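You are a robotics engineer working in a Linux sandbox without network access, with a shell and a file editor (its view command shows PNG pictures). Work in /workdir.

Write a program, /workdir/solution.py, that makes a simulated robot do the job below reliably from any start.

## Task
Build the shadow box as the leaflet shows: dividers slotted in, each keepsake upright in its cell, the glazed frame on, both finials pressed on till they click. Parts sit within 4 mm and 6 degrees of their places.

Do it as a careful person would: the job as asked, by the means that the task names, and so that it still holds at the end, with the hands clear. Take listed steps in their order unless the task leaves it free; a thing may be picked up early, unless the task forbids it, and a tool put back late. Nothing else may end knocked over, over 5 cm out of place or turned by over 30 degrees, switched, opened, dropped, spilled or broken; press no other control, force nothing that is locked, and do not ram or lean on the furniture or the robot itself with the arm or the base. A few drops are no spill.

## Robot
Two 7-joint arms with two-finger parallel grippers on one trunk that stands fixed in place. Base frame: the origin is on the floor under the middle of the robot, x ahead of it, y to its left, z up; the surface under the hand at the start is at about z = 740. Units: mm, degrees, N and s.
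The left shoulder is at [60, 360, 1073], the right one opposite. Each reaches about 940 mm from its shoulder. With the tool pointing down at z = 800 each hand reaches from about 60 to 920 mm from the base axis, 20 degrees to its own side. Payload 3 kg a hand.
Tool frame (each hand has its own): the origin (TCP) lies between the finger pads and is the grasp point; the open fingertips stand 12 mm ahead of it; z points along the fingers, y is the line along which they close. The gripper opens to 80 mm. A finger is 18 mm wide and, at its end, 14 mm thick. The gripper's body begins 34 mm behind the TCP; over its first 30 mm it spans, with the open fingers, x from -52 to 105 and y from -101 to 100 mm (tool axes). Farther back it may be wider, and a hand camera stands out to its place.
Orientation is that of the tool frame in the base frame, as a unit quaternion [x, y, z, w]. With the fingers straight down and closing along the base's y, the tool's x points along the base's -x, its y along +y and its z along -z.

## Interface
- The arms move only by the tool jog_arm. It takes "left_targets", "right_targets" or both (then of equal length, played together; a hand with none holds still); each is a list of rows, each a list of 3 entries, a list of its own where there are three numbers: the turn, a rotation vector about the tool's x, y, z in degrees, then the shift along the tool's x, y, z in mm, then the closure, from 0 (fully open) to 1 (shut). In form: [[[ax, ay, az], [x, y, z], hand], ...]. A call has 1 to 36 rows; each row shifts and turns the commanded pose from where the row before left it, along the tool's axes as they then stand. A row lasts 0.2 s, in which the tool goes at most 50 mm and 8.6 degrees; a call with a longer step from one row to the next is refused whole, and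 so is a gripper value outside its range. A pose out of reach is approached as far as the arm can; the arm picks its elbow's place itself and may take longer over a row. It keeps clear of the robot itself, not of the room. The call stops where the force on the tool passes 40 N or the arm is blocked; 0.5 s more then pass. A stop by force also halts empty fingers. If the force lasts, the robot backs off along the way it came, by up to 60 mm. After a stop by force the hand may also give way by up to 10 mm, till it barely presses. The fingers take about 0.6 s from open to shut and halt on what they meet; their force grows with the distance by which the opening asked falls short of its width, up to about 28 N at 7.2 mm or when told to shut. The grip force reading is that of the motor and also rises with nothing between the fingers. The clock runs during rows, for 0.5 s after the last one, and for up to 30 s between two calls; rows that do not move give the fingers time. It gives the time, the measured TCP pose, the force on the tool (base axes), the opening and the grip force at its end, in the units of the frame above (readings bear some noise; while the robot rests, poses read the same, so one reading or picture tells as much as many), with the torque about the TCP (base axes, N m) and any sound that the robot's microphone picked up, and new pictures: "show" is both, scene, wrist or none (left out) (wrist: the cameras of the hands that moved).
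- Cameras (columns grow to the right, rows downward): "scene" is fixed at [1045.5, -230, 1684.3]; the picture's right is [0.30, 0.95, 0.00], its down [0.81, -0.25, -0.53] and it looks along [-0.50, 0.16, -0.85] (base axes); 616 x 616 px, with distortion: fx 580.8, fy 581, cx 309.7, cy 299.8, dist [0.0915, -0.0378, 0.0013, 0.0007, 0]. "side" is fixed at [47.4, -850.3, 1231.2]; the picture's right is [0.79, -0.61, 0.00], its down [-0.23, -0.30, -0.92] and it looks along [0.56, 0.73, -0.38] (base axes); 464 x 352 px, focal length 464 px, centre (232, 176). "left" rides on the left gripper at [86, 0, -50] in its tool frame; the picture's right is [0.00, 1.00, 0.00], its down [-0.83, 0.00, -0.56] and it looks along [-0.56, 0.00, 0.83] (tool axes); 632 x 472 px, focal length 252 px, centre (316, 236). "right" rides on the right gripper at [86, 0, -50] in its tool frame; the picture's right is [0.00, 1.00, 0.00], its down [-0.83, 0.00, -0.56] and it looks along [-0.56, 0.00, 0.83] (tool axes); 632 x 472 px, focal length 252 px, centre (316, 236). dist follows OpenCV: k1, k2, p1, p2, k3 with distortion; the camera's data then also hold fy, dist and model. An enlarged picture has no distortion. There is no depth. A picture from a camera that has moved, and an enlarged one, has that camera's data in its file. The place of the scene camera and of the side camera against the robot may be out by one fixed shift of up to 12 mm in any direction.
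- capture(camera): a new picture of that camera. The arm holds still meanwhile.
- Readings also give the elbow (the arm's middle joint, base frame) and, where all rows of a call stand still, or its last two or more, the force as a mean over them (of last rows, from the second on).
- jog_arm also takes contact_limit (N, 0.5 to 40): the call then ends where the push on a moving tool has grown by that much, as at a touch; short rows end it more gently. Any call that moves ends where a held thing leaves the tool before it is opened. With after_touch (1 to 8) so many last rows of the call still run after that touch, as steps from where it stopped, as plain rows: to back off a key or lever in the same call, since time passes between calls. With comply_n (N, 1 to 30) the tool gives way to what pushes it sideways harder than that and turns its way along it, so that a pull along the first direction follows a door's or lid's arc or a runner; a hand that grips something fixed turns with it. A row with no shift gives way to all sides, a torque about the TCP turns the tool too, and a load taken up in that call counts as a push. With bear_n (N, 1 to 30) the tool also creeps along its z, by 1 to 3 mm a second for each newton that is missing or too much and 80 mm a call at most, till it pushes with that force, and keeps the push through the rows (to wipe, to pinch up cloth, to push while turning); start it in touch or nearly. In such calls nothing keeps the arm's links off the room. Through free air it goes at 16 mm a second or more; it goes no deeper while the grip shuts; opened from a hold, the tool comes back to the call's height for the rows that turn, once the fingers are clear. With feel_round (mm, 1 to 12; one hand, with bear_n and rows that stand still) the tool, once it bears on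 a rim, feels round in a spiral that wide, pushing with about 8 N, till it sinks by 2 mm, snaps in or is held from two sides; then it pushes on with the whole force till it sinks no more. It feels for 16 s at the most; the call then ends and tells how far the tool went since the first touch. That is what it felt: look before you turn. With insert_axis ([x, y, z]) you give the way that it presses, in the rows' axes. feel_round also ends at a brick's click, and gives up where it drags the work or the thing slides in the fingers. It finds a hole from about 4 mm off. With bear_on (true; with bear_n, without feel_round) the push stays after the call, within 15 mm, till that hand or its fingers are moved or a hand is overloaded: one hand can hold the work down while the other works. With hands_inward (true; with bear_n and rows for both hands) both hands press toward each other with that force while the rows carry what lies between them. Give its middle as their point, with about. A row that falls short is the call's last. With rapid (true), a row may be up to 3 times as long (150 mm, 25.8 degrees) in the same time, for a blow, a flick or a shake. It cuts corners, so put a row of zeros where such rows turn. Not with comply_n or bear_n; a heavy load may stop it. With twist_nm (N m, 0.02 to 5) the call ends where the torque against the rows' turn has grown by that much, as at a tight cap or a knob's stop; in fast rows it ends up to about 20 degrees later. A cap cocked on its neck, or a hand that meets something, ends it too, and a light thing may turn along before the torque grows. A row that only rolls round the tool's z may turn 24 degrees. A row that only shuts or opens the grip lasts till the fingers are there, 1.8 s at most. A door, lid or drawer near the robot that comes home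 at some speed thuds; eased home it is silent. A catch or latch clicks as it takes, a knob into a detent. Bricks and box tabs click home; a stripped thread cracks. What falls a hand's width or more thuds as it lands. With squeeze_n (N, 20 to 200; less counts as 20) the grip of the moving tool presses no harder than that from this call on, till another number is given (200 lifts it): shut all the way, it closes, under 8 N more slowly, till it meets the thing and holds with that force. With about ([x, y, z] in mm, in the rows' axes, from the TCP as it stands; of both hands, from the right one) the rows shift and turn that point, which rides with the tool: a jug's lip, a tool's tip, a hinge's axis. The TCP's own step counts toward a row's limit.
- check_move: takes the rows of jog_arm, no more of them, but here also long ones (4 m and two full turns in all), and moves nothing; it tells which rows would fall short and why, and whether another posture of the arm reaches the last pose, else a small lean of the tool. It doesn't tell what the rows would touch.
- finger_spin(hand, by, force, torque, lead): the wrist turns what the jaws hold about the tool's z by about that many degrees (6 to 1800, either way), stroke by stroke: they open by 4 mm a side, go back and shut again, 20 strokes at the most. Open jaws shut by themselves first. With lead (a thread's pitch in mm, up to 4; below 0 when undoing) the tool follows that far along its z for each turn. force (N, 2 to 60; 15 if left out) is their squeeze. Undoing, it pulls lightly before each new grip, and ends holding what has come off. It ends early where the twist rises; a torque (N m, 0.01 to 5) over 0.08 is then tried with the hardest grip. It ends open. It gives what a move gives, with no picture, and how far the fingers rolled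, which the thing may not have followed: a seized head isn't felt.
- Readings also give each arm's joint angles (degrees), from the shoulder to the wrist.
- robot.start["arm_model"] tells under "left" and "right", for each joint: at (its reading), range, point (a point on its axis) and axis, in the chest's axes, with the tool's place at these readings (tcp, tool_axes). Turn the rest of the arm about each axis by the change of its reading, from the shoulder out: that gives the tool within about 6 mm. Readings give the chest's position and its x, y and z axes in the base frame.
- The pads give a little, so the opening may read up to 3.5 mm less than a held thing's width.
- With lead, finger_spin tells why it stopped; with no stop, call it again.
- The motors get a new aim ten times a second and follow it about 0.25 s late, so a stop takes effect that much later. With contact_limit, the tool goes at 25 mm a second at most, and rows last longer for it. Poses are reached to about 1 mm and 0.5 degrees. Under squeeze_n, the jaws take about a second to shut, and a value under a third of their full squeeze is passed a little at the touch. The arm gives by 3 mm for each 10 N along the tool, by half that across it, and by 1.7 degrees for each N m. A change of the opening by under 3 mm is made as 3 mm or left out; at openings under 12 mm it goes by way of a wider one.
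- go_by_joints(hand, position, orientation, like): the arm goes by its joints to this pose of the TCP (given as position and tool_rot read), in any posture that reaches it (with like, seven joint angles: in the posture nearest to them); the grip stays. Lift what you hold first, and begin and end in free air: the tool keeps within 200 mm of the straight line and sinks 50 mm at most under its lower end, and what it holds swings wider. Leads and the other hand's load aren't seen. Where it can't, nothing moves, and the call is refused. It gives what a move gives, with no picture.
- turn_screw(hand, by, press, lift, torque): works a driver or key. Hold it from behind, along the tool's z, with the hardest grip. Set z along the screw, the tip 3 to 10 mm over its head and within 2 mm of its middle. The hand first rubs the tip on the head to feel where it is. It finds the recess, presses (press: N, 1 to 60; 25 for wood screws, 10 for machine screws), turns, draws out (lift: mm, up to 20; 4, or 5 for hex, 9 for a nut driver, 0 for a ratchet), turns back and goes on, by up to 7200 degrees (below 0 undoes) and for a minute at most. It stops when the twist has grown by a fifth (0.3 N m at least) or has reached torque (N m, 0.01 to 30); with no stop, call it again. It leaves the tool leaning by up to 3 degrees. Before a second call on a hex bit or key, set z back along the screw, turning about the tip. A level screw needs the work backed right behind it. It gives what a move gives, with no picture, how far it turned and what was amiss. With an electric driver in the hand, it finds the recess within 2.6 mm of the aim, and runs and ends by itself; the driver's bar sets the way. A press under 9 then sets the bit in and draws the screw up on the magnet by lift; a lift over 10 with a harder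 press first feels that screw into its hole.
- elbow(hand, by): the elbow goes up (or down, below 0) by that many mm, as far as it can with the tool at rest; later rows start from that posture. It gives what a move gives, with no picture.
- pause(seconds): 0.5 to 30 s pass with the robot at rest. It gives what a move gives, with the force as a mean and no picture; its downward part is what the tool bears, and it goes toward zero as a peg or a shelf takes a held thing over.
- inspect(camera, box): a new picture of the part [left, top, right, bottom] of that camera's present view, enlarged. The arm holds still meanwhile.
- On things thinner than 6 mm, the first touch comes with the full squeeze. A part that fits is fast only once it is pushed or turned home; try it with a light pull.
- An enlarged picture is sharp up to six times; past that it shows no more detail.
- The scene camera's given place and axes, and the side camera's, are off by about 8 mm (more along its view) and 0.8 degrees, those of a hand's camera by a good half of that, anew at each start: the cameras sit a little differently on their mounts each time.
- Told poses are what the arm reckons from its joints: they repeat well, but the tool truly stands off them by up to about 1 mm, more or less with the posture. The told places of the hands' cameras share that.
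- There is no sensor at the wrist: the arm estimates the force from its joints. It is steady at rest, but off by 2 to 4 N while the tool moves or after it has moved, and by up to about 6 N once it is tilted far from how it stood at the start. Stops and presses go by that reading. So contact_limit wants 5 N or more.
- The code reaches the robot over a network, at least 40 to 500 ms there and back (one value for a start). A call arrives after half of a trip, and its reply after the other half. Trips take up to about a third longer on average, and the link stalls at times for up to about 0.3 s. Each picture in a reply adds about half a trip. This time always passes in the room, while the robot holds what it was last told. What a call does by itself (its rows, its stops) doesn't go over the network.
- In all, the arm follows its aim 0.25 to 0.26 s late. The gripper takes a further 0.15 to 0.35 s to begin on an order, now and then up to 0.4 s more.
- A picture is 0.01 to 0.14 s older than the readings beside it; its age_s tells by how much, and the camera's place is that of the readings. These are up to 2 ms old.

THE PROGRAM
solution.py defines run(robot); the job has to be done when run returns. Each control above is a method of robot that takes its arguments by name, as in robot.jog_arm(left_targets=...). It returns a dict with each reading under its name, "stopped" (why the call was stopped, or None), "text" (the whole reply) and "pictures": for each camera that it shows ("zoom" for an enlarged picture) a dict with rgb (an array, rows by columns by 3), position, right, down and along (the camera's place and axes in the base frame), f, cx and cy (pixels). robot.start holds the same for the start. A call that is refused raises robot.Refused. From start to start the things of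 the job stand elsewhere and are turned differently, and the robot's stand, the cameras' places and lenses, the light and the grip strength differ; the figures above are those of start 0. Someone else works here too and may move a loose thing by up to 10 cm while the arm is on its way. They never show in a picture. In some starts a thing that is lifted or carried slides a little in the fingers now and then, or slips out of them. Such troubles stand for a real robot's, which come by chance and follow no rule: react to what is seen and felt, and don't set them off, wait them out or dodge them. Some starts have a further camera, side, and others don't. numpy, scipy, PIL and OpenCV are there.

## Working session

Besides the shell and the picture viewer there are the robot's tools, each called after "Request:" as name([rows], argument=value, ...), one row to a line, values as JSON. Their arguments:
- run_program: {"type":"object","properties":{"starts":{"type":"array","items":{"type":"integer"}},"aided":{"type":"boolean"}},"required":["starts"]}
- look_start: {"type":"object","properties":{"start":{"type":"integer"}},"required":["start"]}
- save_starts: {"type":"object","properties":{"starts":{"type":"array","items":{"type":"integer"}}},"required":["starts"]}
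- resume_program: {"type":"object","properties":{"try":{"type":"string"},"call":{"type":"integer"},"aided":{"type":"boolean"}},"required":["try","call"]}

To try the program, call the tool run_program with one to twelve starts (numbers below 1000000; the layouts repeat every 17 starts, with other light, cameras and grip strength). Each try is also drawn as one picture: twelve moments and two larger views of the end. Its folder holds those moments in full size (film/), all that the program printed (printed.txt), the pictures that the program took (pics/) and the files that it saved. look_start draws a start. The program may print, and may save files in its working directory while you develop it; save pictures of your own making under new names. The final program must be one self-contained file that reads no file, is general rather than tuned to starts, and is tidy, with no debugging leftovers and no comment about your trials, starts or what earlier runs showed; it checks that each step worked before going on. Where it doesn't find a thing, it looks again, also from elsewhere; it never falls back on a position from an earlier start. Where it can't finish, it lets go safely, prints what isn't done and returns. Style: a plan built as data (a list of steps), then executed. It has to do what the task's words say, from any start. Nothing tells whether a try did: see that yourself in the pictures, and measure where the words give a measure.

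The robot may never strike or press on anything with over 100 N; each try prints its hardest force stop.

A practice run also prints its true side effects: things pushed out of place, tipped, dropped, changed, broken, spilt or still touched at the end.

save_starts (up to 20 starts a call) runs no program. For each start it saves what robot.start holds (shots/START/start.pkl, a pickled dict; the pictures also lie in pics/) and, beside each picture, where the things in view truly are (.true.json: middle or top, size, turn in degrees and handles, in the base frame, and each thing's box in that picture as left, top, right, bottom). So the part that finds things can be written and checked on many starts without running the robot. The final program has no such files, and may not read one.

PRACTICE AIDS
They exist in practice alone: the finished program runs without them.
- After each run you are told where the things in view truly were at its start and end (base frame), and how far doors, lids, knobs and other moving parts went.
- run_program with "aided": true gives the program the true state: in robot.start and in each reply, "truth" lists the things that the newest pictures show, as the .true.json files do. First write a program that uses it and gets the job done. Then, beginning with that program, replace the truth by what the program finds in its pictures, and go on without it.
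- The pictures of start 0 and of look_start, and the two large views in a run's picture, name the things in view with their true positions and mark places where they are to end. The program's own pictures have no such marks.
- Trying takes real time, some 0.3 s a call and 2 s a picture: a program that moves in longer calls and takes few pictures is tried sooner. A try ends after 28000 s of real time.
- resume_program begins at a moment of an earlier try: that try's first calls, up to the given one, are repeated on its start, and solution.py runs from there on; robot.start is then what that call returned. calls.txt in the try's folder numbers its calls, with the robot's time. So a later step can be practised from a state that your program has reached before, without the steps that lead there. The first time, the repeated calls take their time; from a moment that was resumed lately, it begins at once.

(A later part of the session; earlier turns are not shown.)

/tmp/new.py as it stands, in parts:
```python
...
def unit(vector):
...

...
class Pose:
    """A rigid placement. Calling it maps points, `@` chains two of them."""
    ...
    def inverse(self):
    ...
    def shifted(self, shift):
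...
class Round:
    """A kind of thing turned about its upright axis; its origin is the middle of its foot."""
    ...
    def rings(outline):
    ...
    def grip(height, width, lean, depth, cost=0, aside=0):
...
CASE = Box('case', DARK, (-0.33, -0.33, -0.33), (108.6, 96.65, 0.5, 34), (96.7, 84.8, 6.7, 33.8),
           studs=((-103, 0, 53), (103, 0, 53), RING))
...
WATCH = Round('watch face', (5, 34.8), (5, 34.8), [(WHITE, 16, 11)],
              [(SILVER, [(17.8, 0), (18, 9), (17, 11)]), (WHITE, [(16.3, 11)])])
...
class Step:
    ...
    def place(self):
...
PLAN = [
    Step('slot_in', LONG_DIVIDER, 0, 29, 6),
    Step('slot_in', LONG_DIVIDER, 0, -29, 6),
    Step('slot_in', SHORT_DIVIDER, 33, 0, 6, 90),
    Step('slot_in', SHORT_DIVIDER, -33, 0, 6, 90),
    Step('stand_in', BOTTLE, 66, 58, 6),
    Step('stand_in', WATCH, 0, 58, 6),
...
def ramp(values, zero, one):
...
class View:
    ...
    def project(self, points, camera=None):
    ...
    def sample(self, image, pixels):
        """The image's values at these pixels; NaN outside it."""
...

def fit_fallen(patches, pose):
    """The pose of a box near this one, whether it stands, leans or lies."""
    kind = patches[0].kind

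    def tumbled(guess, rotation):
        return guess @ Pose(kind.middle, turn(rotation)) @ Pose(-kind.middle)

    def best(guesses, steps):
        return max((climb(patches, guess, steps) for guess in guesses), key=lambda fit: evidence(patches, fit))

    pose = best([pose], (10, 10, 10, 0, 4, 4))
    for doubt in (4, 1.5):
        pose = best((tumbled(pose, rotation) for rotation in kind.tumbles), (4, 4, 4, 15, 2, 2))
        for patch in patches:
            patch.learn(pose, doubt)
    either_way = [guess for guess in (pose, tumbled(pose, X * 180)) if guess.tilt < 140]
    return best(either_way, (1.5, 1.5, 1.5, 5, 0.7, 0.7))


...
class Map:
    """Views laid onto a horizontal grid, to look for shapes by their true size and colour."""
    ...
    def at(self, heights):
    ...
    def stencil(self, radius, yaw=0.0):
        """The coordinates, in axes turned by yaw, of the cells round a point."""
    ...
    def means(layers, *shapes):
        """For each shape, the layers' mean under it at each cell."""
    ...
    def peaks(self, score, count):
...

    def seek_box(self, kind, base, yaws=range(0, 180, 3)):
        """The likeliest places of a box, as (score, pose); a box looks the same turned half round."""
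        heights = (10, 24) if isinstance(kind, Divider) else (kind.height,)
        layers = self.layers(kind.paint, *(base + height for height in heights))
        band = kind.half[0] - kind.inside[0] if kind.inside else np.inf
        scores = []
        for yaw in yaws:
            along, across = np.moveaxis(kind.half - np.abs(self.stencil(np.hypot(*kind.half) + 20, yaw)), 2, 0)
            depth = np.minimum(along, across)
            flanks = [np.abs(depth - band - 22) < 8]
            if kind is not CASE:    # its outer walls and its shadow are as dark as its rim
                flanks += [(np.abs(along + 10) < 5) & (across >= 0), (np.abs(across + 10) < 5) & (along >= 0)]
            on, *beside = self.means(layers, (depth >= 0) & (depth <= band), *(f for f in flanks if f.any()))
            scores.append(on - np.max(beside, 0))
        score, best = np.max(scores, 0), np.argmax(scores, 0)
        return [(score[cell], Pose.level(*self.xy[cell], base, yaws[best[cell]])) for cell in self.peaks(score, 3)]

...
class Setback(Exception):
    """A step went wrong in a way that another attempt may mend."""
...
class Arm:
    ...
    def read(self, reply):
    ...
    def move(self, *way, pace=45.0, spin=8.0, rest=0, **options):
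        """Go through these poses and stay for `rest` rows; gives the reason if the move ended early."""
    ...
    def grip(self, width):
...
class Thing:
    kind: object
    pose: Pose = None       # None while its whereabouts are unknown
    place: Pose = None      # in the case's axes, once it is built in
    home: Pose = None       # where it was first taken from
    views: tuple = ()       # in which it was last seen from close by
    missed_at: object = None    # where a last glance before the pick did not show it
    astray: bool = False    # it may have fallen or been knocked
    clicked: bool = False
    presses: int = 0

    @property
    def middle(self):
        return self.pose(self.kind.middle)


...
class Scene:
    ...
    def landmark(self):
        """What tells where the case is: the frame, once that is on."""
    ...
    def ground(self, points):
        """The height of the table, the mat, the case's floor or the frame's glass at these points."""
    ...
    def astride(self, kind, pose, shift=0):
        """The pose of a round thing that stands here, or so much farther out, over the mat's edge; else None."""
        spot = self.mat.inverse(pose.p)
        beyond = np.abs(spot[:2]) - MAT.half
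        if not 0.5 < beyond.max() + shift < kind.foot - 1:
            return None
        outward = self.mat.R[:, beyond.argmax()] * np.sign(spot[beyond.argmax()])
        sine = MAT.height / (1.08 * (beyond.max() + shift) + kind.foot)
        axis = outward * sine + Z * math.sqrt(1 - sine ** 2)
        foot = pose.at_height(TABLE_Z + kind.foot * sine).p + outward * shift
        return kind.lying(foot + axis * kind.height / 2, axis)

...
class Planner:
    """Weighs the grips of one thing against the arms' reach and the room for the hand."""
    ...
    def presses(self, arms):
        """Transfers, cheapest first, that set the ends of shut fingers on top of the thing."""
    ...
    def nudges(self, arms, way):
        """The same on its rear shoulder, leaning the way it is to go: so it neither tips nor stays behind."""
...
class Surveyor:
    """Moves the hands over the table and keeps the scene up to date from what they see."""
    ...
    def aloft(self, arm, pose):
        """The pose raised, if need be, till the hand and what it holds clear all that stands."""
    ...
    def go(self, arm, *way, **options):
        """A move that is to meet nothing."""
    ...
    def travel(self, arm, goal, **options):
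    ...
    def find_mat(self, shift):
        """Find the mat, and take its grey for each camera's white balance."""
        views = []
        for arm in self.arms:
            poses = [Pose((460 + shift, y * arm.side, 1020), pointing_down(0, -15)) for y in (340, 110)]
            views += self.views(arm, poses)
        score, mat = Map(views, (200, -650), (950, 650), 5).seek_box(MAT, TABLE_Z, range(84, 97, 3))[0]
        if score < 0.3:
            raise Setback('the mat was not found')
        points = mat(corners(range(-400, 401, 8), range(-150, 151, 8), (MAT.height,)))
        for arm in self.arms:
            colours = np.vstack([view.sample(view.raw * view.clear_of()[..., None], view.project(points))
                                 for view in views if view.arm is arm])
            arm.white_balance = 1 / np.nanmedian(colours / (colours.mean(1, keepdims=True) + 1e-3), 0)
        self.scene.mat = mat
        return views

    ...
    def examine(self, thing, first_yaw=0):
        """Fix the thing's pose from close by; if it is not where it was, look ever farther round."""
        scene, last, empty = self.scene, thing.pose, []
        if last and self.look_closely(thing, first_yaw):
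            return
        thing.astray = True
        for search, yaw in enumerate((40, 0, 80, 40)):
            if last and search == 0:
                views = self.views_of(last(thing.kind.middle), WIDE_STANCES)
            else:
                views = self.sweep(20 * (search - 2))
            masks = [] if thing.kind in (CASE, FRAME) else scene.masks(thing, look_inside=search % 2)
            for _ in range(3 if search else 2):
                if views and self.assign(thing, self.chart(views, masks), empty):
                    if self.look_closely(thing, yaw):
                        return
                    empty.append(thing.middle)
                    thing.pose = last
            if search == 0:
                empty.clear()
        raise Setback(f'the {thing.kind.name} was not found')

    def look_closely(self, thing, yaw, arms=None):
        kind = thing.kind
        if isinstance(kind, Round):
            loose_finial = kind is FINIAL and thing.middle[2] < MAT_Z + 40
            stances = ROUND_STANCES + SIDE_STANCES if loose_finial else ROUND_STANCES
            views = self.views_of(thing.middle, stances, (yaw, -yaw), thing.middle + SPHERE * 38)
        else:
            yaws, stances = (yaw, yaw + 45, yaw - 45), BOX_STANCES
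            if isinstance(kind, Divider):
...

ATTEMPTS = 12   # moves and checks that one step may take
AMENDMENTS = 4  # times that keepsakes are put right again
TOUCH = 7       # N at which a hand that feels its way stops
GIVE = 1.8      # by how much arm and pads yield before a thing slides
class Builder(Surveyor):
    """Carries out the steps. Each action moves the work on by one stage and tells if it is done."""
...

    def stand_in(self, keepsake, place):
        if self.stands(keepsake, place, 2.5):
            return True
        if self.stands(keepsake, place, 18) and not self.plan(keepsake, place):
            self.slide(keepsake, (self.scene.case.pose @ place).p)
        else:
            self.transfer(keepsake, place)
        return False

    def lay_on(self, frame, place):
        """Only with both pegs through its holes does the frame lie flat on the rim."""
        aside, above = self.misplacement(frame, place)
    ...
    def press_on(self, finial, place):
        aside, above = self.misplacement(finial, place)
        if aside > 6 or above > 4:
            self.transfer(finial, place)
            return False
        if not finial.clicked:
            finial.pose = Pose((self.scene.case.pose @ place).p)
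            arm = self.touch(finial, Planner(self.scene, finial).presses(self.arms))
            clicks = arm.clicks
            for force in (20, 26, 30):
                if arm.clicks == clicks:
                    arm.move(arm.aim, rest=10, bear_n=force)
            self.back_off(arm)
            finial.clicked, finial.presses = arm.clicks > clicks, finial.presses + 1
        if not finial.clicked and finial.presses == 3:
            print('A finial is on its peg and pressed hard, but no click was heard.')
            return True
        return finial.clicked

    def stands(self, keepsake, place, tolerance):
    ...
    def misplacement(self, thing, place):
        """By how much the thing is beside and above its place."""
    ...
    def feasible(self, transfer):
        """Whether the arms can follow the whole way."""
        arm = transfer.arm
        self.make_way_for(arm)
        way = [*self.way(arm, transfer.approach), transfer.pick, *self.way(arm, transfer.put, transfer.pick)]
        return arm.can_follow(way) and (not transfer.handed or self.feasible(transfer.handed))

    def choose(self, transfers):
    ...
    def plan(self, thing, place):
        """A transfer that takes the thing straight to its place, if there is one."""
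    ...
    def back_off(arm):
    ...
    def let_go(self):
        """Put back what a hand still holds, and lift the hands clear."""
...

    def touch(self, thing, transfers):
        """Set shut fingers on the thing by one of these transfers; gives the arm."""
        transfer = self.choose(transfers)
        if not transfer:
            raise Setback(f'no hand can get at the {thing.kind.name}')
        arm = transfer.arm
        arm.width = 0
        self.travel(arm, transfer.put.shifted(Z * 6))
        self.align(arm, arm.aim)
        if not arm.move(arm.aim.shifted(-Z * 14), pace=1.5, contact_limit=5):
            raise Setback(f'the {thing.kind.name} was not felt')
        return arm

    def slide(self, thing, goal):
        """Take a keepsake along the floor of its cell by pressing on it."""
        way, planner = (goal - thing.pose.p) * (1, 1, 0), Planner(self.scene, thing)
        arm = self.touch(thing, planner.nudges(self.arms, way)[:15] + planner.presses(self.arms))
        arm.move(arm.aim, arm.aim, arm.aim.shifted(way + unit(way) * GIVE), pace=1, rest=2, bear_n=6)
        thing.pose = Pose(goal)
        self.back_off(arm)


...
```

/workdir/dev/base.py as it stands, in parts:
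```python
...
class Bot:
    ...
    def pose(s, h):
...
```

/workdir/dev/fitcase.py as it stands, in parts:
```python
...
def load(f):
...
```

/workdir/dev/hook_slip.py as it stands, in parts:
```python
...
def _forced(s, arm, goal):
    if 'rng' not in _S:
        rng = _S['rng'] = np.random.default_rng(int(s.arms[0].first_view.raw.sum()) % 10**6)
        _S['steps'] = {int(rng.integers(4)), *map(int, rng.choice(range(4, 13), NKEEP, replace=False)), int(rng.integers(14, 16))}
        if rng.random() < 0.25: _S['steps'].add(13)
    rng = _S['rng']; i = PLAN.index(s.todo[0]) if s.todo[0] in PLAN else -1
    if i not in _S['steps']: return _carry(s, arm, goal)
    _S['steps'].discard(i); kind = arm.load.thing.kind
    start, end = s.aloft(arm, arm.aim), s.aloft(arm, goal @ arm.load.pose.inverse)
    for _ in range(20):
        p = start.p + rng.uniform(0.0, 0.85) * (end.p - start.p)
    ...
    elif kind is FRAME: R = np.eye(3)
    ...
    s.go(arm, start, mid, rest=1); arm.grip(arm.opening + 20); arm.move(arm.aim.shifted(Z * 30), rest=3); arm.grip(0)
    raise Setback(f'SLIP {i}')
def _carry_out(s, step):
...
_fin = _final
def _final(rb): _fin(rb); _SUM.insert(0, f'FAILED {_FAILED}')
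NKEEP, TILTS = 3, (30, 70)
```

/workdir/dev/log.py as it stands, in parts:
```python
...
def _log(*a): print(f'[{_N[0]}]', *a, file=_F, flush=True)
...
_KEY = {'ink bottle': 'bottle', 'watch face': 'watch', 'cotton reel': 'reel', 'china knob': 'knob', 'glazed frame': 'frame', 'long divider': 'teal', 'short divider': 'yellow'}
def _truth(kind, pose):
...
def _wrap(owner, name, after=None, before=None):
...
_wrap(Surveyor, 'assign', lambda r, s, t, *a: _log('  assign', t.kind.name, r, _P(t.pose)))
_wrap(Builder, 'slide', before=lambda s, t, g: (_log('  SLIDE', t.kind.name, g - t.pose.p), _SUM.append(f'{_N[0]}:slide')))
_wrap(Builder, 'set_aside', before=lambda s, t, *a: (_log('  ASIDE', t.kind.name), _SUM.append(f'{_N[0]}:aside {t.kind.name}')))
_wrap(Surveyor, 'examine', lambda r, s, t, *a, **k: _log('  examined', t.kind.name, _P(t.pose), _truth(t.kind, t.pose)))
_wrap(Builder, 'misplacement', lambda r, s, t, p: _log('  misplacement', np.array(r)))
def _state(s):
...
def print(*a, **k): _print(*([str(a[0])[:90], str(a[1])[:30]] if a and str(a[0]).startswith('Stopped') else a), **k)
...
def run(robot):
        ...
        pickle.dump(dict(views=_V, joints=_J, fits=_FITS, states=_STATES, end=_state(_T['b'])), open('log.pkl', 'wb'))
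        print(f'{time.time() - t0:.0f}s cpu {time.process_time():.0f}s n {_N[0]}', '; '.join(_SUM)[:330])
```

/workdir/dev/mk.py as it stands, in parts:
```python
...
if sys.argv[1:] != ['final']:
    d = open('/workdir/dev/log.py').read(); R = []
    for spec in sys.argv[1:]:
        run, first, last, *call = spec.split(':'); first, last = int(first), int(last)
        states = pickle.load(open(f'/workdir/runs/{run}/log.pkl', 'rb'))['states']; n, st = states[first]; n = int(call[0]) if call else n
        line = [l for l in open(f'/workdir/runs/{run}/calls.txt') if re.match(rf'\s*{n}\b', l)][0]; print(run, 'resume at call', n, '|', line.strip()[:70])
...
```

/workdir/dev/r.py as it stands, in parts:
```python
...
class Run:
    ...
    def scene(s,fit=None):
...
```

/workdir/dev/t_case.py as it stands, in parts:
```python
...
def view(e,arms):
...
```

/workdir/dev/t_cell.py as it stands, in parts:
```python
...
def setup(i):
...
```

```bash
cd /workdir; ls runs/*/log.txt | wc -l; grep -h -o "stopped in row [0-9]* ([a-z]* hand)[^']*" runs/0[4-7]*/log.txt | sed 's/[0-9.]\+/N/g; s/left/H/; s/right/H/' | cut -c1-120 | sort | uniq -c | sort -rn | head; for r in 075_start247 075_start253 075_start254; do grep -n -i -E "stop|force" runs/$r/calls.txt | head; done
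```

```text
133
    716 stopped in row N (H hand): TOUCH row
     25 stopped in row N (H hand): the arm was blocked (forearm on something outside); the commanded pose is now the measured on
     14 stopped in row N (H hand): the force on the tool passed its limit at N N (the readings are from after the stop); the com
      8 stopped in row N (H hand): the held thing left the tool; the commanded pose is now the measured one
      8 stopped in row N (H hand): the held thing H the tool; the commanded pose is now the measured one
      5 stopped in row N (H hand): the arm was blocked; the commanded pose is now the measured one
      2 stopped in row N (H hand): the arm was blocked (hand on the other arm); the commanded pose is now the measured one
      2 stopped in row N (H hand): the arm was blocked (arm near the other arm); the commanded pose is now the measured one
```

```bash
cd /workdir; for f in $(grep -l "passed its limit" runs/0[4-7]*/log.txt); do echo "== $f"; grep -B3 -A1 "passed its limit" $f | tr -s ' ' | cut -c1-200; done | tail -90; grep -H "held thing left" runs/0[3-7]*/log.txt | tr -s ' ' | cut -c1-130
```

```text
== runs/042_start171/log.txt
[1187] align [0.9 0.3 0.1] [-0.0, -0.11, 0.0, -0.23] aim [0. 0. 0.]
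[1188] shift_of ink bottle [0.4 1. ]
[1189] jog left {'contact_limit': 7} [550.9, 251.3, 776.8] F [-0.9, -0.9, -1.7] w 28.2 []
[1190] jog left {} [550.7, 251.7, 777.1] F [-3.8, 0.7, 4.5] w 17.6 ['stopped in row 1 (left hand): the force on the tool passed its limit at 40 N (the readings are from after the stop); the commanded 
[1191] SETBACK the fingers missed the ink bottle
--
[1497] assign watch face True [ 407.2 -337.2 748. ] yaw 0.0 tilt 0.0
[1506] round watch face [1502, 1504, 1506] shift [ 2. -9.1 -15.3] tilt 107 like [1.2 0.7 1.3] ERR [-250.8 -337.3 -33.8] true tilt 90 yaw -49.0
[1532] assign watch face True [ 729.2 -251.2 740. ] yaw 0.0 tilt 0.0
[1542] jog right {} [761.9, -261.0, 864.0] F [0.5, 0.4, 0.3] w 80.1 ['stopped in row 5 (right hand): the force on the tool passed its limit at 48 N (the readings are from after the stop); the commande
[1542] SETBACK stopped in row 5 (right hand): the force on the tool passed its limit at 48 N (the readings are from after the stop); the commanded pose is now the measured one
[1549] edges case [1547, 1549] shift [-0.9 -0.3 -0. ] 0.25 tilt 0.0 q 0.69 ERR [-0.1 0. 0.5] true tilt 0 yaw -90.0
== runs/042_start173/log.txt
[422] align [ 0.7 -0.2 -0.7] [-0.15, -0.15, 0.0, -0.45] aim [0. 0. 0.]
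[423] shift_of ink bottle [-0.6 -2. ]
[424] jog left {'contact_limit': 7} [625.1, 51.5, 770.7] F [0.7, 2.1, 2.2] w 30.8 []
[425] jog left {} [626.5, 51.9, 773.0] F [2.8, 1.6, 6.2] w 28.2 ['stopped in row 1 (left hand): the force on the tool passed its limit at 40 N (the readings are from after the stop); the commanded pos
[426] SETBACK the fingers missed the ink bottle
--
[443] align [0. 0. 0.3] [0.13, -0.01, 0.0, 0.08] aim [0. 0. 0.]
[444] shift_of ink bottle [ 0.1 -0.6]
[445] jog left {'contact_limit': 7} [633.0, 47.5, 770.0] F [-0.3, 1.9, 0.8] w 29.8 []
[446] jog left {} [634.4, 48.3, 774.0] F [3.0, 1.6, 4.5] w 24.2 ['stopped in row 1 (left hand): the force on the tool passed its limit at 53 N (the readings are from after the stop); the commanded pos
[447] SETBACK the fingers missed the ink bottle
== runs/042_start180/log.txt
[1211] misplacement [0.9 0.3]
[1213] align [0. 0. 0.3] [0.11, 0.23, -0.0, 0.23] aim [0. 0. 0.]
[1214] jog right {'contact_limit': 5} [535.7, -102.6, 824.6] F [-0.1, -1.1, 1.0] w 0.0 ["stopped in row 6 (right hand): TOUCH row's line, as far along as the tool got"]
[1215] jog right {'bear_n': 20} [537.0, -101.8, 823.1] F [-2.0, -3.1, 6.1] w 0.0 ['heard: snap', 'stopped in row 5 (right hand): the force on the tool passed its limit at 122 N (the readings are from 
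[1216] STEP 15 press on the finial at (-103, 0)
== runs/049_start204/log.txt
[732] jog right {'contact_limit': 5} [643.9, -152.4, 825.1] F [-0.7, 0.8, 1.5] w 0.0 ["stopped in row 7 (right hand): TOUCH row's line, as far along as the tool got"]
[733] jog right {'bear_n': 20} [645.3, -151.3, 823.8] F [-3.0, 0.5, 19.2] w 0.0 []
[734] jog right {'bear_n': 30} [645.3, -151.9, 823.5] F [-11.3, -3.4, 33.3] w 0.0 ['heard: snap']
[735] jog right {} [645.8, -152.3, 823.8] F [-3.3, -0.9, 9.3] w 4.6 ['stopped in row 1 (right hand): the force on the tool passed its limit at 40 N (the readings are from after the stop); the commande
[735] STEP 15 press on the finial at (-103, 0)
== runs/059_start199/log.txt
[1236] elbow {'hand': 'left', 'by': 250} [182.1, 342.0, 1376.1] [181.0, 341.9, 1376.0] ['left hand out of reach, approached as far as the arm can: row 1']
[1243] align [ 0.2 -0.5 -0.1] [0.08, 0.22, 0.0, 0.0] aim [0. 0. 0.]
[1244] jog left {'contact_limit': 5} [435.9, 82.4, 779.2] F [0.2, 1.3, 1.6] w 0.0 ["stopped in row 6 (left hand): TOUCH row's line, as far along as the tool got"]
[1245] jog left {'bear_n': 6} [435.3, 78.3, 779.8] F [0.4, 1.6, 0.4] w 9.9 ['stopped in row 9 (left hand): the force on the tool passed its limit at 40 N (the readings are from after the stop); the co
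[1251] edges case [1249, 1251] shift [-0.9 -0.8 0. ] 0.39 tilt 0.0 q 0.66 ERR [-0.7 -0.3 0.5] true tilt 0 yaw -90.0
== runs/062_start210/log.txt
[858] jog right {'contact_limit': 12} [396.8, -41.6, 806.8] F [-0.2, -1.1, 3.3] w 15.7 ["stopped in row 36 (right hand): TOUCH row's line, as far along as the tool got"]
[859] jog right {'contact_limit': 7} [396.4, -41.6, 806.7] F [-1.2, -1.7, 2.1] w 15.7 ["stopped in row 2 (right hand): TOUCH row's line, as far along as the tool got"]
[859] SETBACK the glazed frame would not go down
[863] jog right {} [420.6, -327.1, 803.6] F [-2.1, 0.1, 4.0] w 16.1 ['stopped in row 3 (right hand): the force on the tool passed its limit at 115 N (the readings are from after the stop); the command
[863] SETBACK stopped in row 3 (right hand): the force on the tool passed its limit at 115 N (the readings are from after the stop); the commanded pose is now the measured one
[867] jog right {} [420.1, -325.8, 804.4] F [0.3, -0.6, 2.3] w 16.0 ['stopped in row 2 (right hand): the force on the tool passed its limit at 69 N (the readings are from after the stop); the commande
[867] SETBACK stopped in row 2 (right hand): the force on the tool passed its limit at 69 N (the readings are from after the stop); the commanded pose is now the measured one
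== runs/062_start212/log.txt
[899] transfer right cost 7.9 open 29 drop 0 grip [ 0. 0. 15.5] pick [ 426.5 -336.6 755.5] [0. 0. 0. 0.] put [ 644.3 -154.4 810. ] [-0. 0. 0. 1.5]
[905] align [-0.1 -0. 0.1] [0.0, 0.46, -0.0, -0.23] aim [0. 0. 0.]
[906] shift_of finial [-0.2 -0.4]
[907] jog right {'contact_limit': 7} [425.9, -336.3, 759.9] F [-0.1, -1.8, -0.6] w 29.1 ['stopped in row 8 (right hand): the force on the tool passed its limit at 40 N (the readings are from after the
[908] jog right {'contact_limit': 7} [425.8, -336.7, 757.6] F [-0.6, -1.7, -0.9] w 29.1 ["stopped in row 2 (right hand): TOUCH row's line, as far along as the tool got"]
== runs/072_start233/log.txt
[777] jog right {'contact_limit': 12} [401.5, 5.8, 815.3] F [-0.6, -1.0, 1.5] w 15.7 []
[778] jog right {'contact_limit': 12} [401.6, 6.4, 812.7] F [-0.7, -1.3, 1.1] w 15.7 []
[779] jog right {'contact_limit': 7} [402.6, 6.8, 808.4] F [-1.3, -1.7, 2.8] w 15.7 ["stopped in row 4 (right hand): TOUCH row's line, as far along as the tool got"]
[780] jog right {'contact_limit': 12} [401.0, 8.9, 809.3] F [-0.2, -0.1, -0.1] w 15.7 ['stopped in row 20 (right hand): the force on the tool passed its limit at 40 N (the readings are from after the 
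[781] jog right {'contact_limit': 7} [401.0, 9.1, 808.1] F [-0.1, 0.2, 0.2] w 15.7 ["stopped in row 4 (right hand): TOUCH row's line, as far along as the tool got"]
runs/035_start154/log.txt:[215] jog left {} [662.5, 212.1, 834.2] F [0.6, 1.1, 1.0] w 0.0 ['stopped in row 7 (left hand): the held
runs/035_start154/log.txt:[215] SETBACK stopped in row 7 (left hand): the held thing left the tool; the commanded pose is now the 
runs/035_start159/log.txt:[481] jog right {} [357.3, -89.1, 833.1] F [0.2, -0.6, -1.2] w 0.0 ['stopped in row 6 (right hand): the 
runs/035_start159/log.txt:[481] SETBACK stopped in row 6 (right hand): the held thing left the tool; the commanded pose is now the
runs/035_start164/log.txt:[86] jog left {} [568.0, -15.4, 834.5] F [2.5, 0.7, -0.8] w 0.0 ['stopped in row 10 (left hand): the hel
runs/035_start164/log.txt:[86] SETBACK stopped in row 10 (left hand): the held thing left the tool; the commanded pose is now the 
runs/035_start166/log.txt:[515] jog left {} [678.7, 86.8, 833.9] F [0.3, 0.8, 0.2] w 0.0 ['stopped in row 13 (left hand): the held
runs/035_start166/log.txt:[515] SETBACK stopped in row 13 (left hand): the held thing left the tool; the commanded pose is now the
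runs/035_start167/log.txt:[203] jog left {} [551.2, 233.8, 835.1] F [-0.8, -0.3, -1.1] w 0.0 ['stopped in row 4 (left hand): the h
runs/035_start167/log.txt:[203] SETBACK stopped in row 4 (left hand): the held thing left the tool; the commanded pose is now the 
runs/035_start167/log.txt:[482] jog left {'contact_limit': 12} [555.2, 228.4, 804.3] F [-0.3, -1.2, 0.2] w 0.0 ['stopped in row 8 
runs/042_start171/log.txt:[2275] jog left {} [479.4, 320.2, 833.1] F [-1.5, -2.4, -1.5] w 0.0 ['hardest press of base, trunk or ar
runs/042_start171/log.txt:[2275] SETBACK stopped in row 4 (left hand): the held thing left the tool; the commanded pose is now the
runs/043_start186/log.txt:[503] jog right {} [595.6, 50.8, 802.8] F [0.2, -1.3, 0.1] w 0.0 ['stopped in row 4 (right hand): the he
runs/043_start186/log.txt:[503] SETBACK stopped in row 4 (right hand): the held thing left the tool; the commanded pose is now the
runs/049_start199/log.txt:[339] jog left {} [362.0, 51.7, 841.4] F [-0.8, 2.1, 0.5] w 0.0 ['stopped in row 5 (left hand): the held
runs/049_start199/log.txt:[339] SETBACK stopped in row 5 (left hand): the held thing left the tool; the commanded pose is now the 
runs/049_start199/log.txt:[509] jog left {} [348.5, -71.7, 831.0] F [-1.2, 1.7, -0.1] w 0.0 ['stopped in row 4 (left hand): the he
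runs/049_start199/log.txt:[509] SETBACK stopped in row 4 (left hand): the held thing left the tool; the commanded pose is now the 
runs/062_start211/log.txt:[617] jog right {} [510.7, -146.8, 790.5] F [1.6, -1.0, 0.4] w 0.0 ['stopped in row 3 (right hand): the 
runs/062_start211/log.txt:[617] SETBACK stopped in row 3 (right hand): the held thing left the tool; the commanded pose is now the
runs/065_start228/log.txt:[674] jog right {} [504.5, -65.6, 832.7] F [-1.4, -0.9, -3.1] w 0.0 ['stopped in row 6 (right hand): the
runs/065_start228/log.txt:[674] SETBACK stopped in row 6 (right hand): the held thing left the tool; the commanded pose is now the
runs/076_start247/log.txt:[241] jog left {} [715.6, 226.8, 835.1] F [-0.9, 0.7, 0.3] w 0.0 ['stopped in row 6 (left hand): the hel
runs/076_start247/log.txt:[241] SETBACK stopped in row 6 (left hand): the held thing left the tool; the commanded pose is now the 
runs/076_start254/log.txt:[1190] jog right {} [666.4, -177.9, 826.4] F [-1.0, 0.7, 0.2] w 0.0 ['stopped in row 4 (right hand): the
runs/076_start254/log.txt:[1190] SETBACK stopped in row 4 (right hand): the held thing left the tool; the commanded pose is now th
```

```bash
cd /workdir; cp -r src /workdir/src_075; cat > /tmp/ed.py <<'E'
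def sub(f,a,b):
    s=open(f).read(); assert s.count(a)==1,(f,a,s.count(a)); open(f,'w').write(s.replace(a,b))
sub('src/p5_search.py','''    def seek_box(self, kind, base,''','''    def seek_newcomer(self, kind, ground, earlier):
        """The same where it may be perched, going by what differs from earlier views from the same stances."""
        disc = np.linalg.norm(self.stencil(kind.radius), axis=2) < 0.8 * kind.radius
        rises, scores = range(0, 37, 6), []
        for rise in rises:
            points = self.at(ground + rise + kind.height / 2)
            new, old = (np.log([view.sample(view.rgb, view.project(points)) + 10 for view in views])
                        for views in (self.views, earlier))
            change = np.linalg.norm(new - old - np.nanmedian(new - old, (1, 2), keepdims=True), axis=3)
            scores += self.means(ramp(change, 0.1, 0.5), disc)
        score, rise = np.max(scores, 0), np.take(rises, np.argmax(scores, 0))
        return [(score[cell], Pose((*self.xy[cell], ground[cell] + rise[cell]))) for cell in self.peaks(score, 2)]

    def seek_box(self, kind, base,''')
sub('src/p7_scene.py','''    missed_at: object''','''    backdrop: tuple = ()    # views of the case from just before it was last taken
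    missed_at: object''')
sub('src/p8_looking.py','''        thing.astray = True
        for search, yaw in''','''        thing.astray = True
        if isinstance(thing.kind, Round) and thing.backdrop and self.search_case(thing, first_yaw):
            return
        for search, yaw in''')
sub('src/p8_looking.py','''    def look_closely(self, thing, yaw, arms=None):''','''    def search_case(self, thing, yaw):
        """Look for a round thing wherever the case looks other than it did before the thing was taken."""
        last, extent = thing.pose, self.scene.case.pose(CASE.hull * 1.15)
        views = self.views(thing.backdrop[0].arm, [view.tool for view in thing.backdrop], extent)
        chart = Map(views, extent.min(0), extent.max(0), 2)
        for score, thing.pose in chart.seek_newcomer(thing.kind, self.scene.ground(chart.at(0)), thing.backdrop):
            if score > 0.35 and self.look_closely(thing, yaw):
                return True
        thing.pose = last
        return False

    def look_closely(self, thing, yaw, arms=None):''')
sub('src/p8_looking.py','''            return None
        if pose.tilt < 45 and (tipped''','''            return None
        if kind is WATCH and thing.astray and pose.tilt < 45 and sum(shows_hub(view, pose) for view in views) < 2:
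            return None
        if pose.tilt < 45 and (tipped''')
sub('src/p4_round.py','''def fit_fallen(patches, pose):''','''def shows_hub(view, pose):
    """Whether a watch at this pose shows its dark hub; the floor of an empty cell is as pale as its dial."""
    hub, dial = (view.sample(view.raw.mean(2), view.project(pose(Round.rings((r, WATCH.height) for r in radii))))
                 for radii in (range(5), (6, 8)))
    return hub.min() < 0.6 * np.percentile(dial, 20)


def fit_fallen(patches, pose):''')
sub('src/p9_build.py','''        arm = transfer.arm
        arm.width = transfer.opening
        self.travel(arm, transfer.approach)''','''        arm, thing.backdrop = transfer.arm, self.scene.landmark.views
        arm.width = transfer.opening
        self.travel(arm, transfer.approach)''')
sub('src/p9_build.py','ATTEMPTS = 12 ','ATTEMPTS = 16 ')
sub('src/p9_build.py','AMENDMENTS = 4 ','AMENDMENTS = 8 ')
sub('src/p9_build.py','''    def stand_in(self, keepsake, place):
        if self.stands(keepsake, place, 2.5):
            return True
        if self.stands(keepsake, place, 18) and not self.plan(keepsake, place):
            self.slide(keepsake, (self.scene.case.pose @ place).p)
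        else:
            self.transfer(keepsake, place)
        return False
''','''    def stand_in(self, keepsake, place):
        """Where it stands too near a wall for the fingers, it is slid to the middle of whichever cell it is in."""
        if self.stands(keepsake, place, 2.5):
            return True
        cells = (step.place for step in PLAN if step.action == 'stand_in')
        cell = min(cells, key=lambda cell: self.misplacement(keepsake, cell))
        off_centre = self.stands(keepsake, cell, 27) and not self.stands(keepsake, cell, 2.5)
        if not (off_centre and not self.plan(keepsake, place) and self.slide(keepsake, cell)):
            self.transfer(keepsake, place)
        return False
''')
sub('src/p9_build.py','''    def touch(self, thing, transfers):
        """Set shut fingers on the thing by one of these transfers; gives the arm."""
        transfer = self.choose(transfers)
        if not transfer:''','''    def touch(self, thing, transfer):
        """Set shut fingers on the thing; gives the arm."""
        if not transfer:''')
sub('src/p9_build.py','''self.touch(finial, Planner(self.scene, finial).presses(self.arms))''','''self.touch(finial, self.choose(Planner(self.scene, finial).presses(self.arms)))''')
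sub('src/p9_build.py','''    def slide(self, thing, goal):
        """Take a keepsake along the floor of its cell by pressing on it."""
        way, planner = (goal - thing.pose.p) * (1, 1, 0), Planner(self.scene, thing)
        arm = self.touch(thing, planner.nudges(self.arms, way)[:15] + planner.presses(self.arms))
        arm.move(arm.aim, arm.aim, arm.aim.shifted(way + unit(way) * GIVE), pace=1, rest=2, bear_n=6)
        thing.pose = Pose(goal)
        self.back_off(arm)
''','''    def slide(self, thing, cell):
        """Take a keepsake to the middle of its cell by pressing on it; tells if a hand could get at it."""
        goal, planner = self.scene.case.pose(cell.p), Planner(self.scene, thing)
        way = (goal - thing.pose.p) * (1, 1, 0)
        transfer = self.choose(planner.nudges(self.arms, way)[:15] + planner.presses(self.arms))
        if transfer:
            arm = self.touch(thing, transfer)
            arm.move(arm.aim, arm.aim, arm.aim.shifted(way + unit(way) * GIVE), pace=1, rest=2, bear_n=6)
            thing.pose = Pose(goal)
            self.back_off(arm)
        return bool(transfer)
''')
# dev log
sub('dev/log.py',"g - t.pose.p), _SUM","s.scene.case.pose(g.p) - t.pose.p), _SUM")
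sub('dev/log.py',"_wrap(Builder, 'misplacement', lambda r, s, t, p: _log('  misplacement', np.array(r)))","""_wrap(Builder, 'misplacement', lambda r, s, t, p: r[0] < 28 and _log('  misplacement', np.array(r)))
_wrap(Map, 'seek_newcomer', lambda r, m, k, g, e: _log('  newcomer', k.name, [v.n for v in e], [v.n for v in m.views], *[f'| {sc:.2f} {p.p} {_truth(k, p)}' for sc, p in r]))
_wrap(globals(), 'shows_hub', lambda r, v, p: _log('    hub', v.n, r))""")
sub('dev/log.py',"        print(f'{time.time() - t0","        pickle.dump(dict(states=_STATES), open('states.pkl', 'wb'))\n        print(f'{time.time() - t0")
sub('dev/mk.py',"/log.pkl","/states.pkl")
E
python /tmp/ed.py && python dev/mk.py final && cp solution.py /tmp/new.py
cat > dev/hook_over.py <<'E'
ATTEMPTS = 8
_carry = Builder.carry; _co = Builder.carry_out; _ex = Surveyor.examine; _S = {}
def _where(s, kind):
    T = s.arms[0].robot.capture(camera='scene')['truth']
    return [(s.scene.case.pose.inverse(t['centre']), t['tilt']) for t in T if _KEY.get(kind.name, kind.name) in t['name']]
def _forced(s, arm, goal):
    if 'rng' not in _S:
        rng = _S['rng'] = np.random.default_rng(int(s.arms[0].first_view.raw.sum()) % 10**6)
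        _S['steps'] = {*map(int, rng.choice(range(4, 13), NKEEP, replace=False)), int(rng.integers(14, 16))}
        if rng.random() < 0.4: _S['steps'].add(5)
    rng = _S['rng']; i = PLAN.index(s.todo[0]) if s.todo[0] in PLAN else -1
    if i not in _S['steps']: return _carry(s, arm, goal)
    start, end = s.aloft(arm, arm.aim), s.aloft(arm, goal @ arm.load.pose.inverse)
    for _ in range(200):
        u = rng.uniform(0.0, 1.0); p = start.p + u * (end.p - start.p)
        if (np.abs(s.scene.case.pose.inverse(p)[:2]) < CASE.half).all(): break
    else: return _carry(s, arm, goal)
    _S['steps'].discard(i); kind = arm.load.thing.kind
    s.go(arm, start, s.aloft(arm, Pose(p, end.R)), rest=1); arm.grip(arm.opening + 20); arm.move(arm.aim.shifted(Z * 30), rest=3); arm.grip(0)
    arm.move(arm.aim.shifted((end.p - p) * (1, 1, 0) * min(1, 50 / np.linalg.norm(end.p - p))), rest=2)
    _log('DROPPED', kind.name, 'cell', s.todo[0].place.p, _where(s, kind))
    raise Setback(f'SLIP {i}')
def _carry_out(s, step):
    _S['lost'] = _S['no'] = 0
    try: _co(s, step)
    except (Setback, KeyError) as e:
        s.let_go(); w = _where(s, step.kind); _log('FAILED', step, e, w); _FAILED.append(PLAN.index(step) if step in PLAN else -1)
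        for p, _ in w:
            s.todo[1:] = [t for t in s.todo[1:] if not (t.action == 'stand_in' and np.abs(t.place.p - p)[:2].max() < 45) and not (t.action != 'stand_in' and p[2] > 21 and np.abs(p[:2]).max() < 115)]
def _examine(s, t, *a):
    try: return _ex(s, t, *a)
    except Setback as e:
        if 'not found' in str(e):
            _S['lost'] += 1
            if _S['lost'] > 0: raise KeyError('lost')
        raise
_sa = Builder.set_aside
def _aside(s, *a):
    try: return _sa(s, *a)
    except Setback as e:
        _S['no'] += 'no hand' in str(e)
        if _S['no'] > 1: raise KeyError('no hand')
        raise
_FAILED = []; Builder.carry = _forced; Builder.carry_out = _carry_out; Surveyor.examine = _examine; Builder.set_aside = _aside
Builder.amend = lambda s: None
_fin = _final
def _final(rb): _fin(rb); _SUM.insert(0, f'FAILED {_FAILED}')
NKEEP = 4
E
cat > dev/t_cell2.py <<'E'
import sys; sys.path.insert(0,'/workdir/dev')
from t_cell import *
def two(a):
    i,seed=a; rng=np.random.default_rng(seed); b=setup(i); sc=b.scene; th=sc.parts[i]; th.views=[b.arms[0].first_view]
    j=int(rng.integers(i+1,13)) if i<12 else 12
    th.pose=sc.case.pose@PLAN[j].place.shifted(np.r_[rng.uniform(-1.7,1.7,2),0])
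    t=b.plan(th,PLAN[i].place)
    return f'{t.opening-t.grip.width:.0f} ' if t else '- '
with Pool(2) as pool:
    for i in range(4,13): print(PLAN[i].kind.name,''.join(pool.map(two,[(i,s) for s in range(6)])),flush=True)
b=setup(5); v=[b.arms[0].first_view]*2; ch=Map(v,(500,200),(700,400),2); print(ch.seek_newcomer(WATCH,b.scene.ground(ch.at(0)),v), shows_hub(v[0],Pose((600,300,748))))
E
time timeout 500 python dev/t_cell2.py
```

```text
ink bottle 10 10 10 10 10 10 
watch face - - - - - - 
cotton reel 5 5 5 5 5 5 
thimble 7 5 7 7 7 7 
rose - - - - - - 
toadstool - - - - - - 
nest 10 10 10 10 10 10 
china knob 5 - - - - - 
cog 7 7 5 5 5 7 
[(np.float32(0.0), <S.Pose object at 0x7fdb083c2ab0>), (np.float32(0.0), <S.Pose object at 0x7fdb083c2e10>)] False
real	0m14.834s
user	0m27.203s
sys	0m0.298s
```

```bash
cd /workdir; python dev/mk.py && cat dev/hook_over.py >> solution.py && python -c "compile(open('solution.py').read(),'s','exec')"
```

```text
(no output)
```

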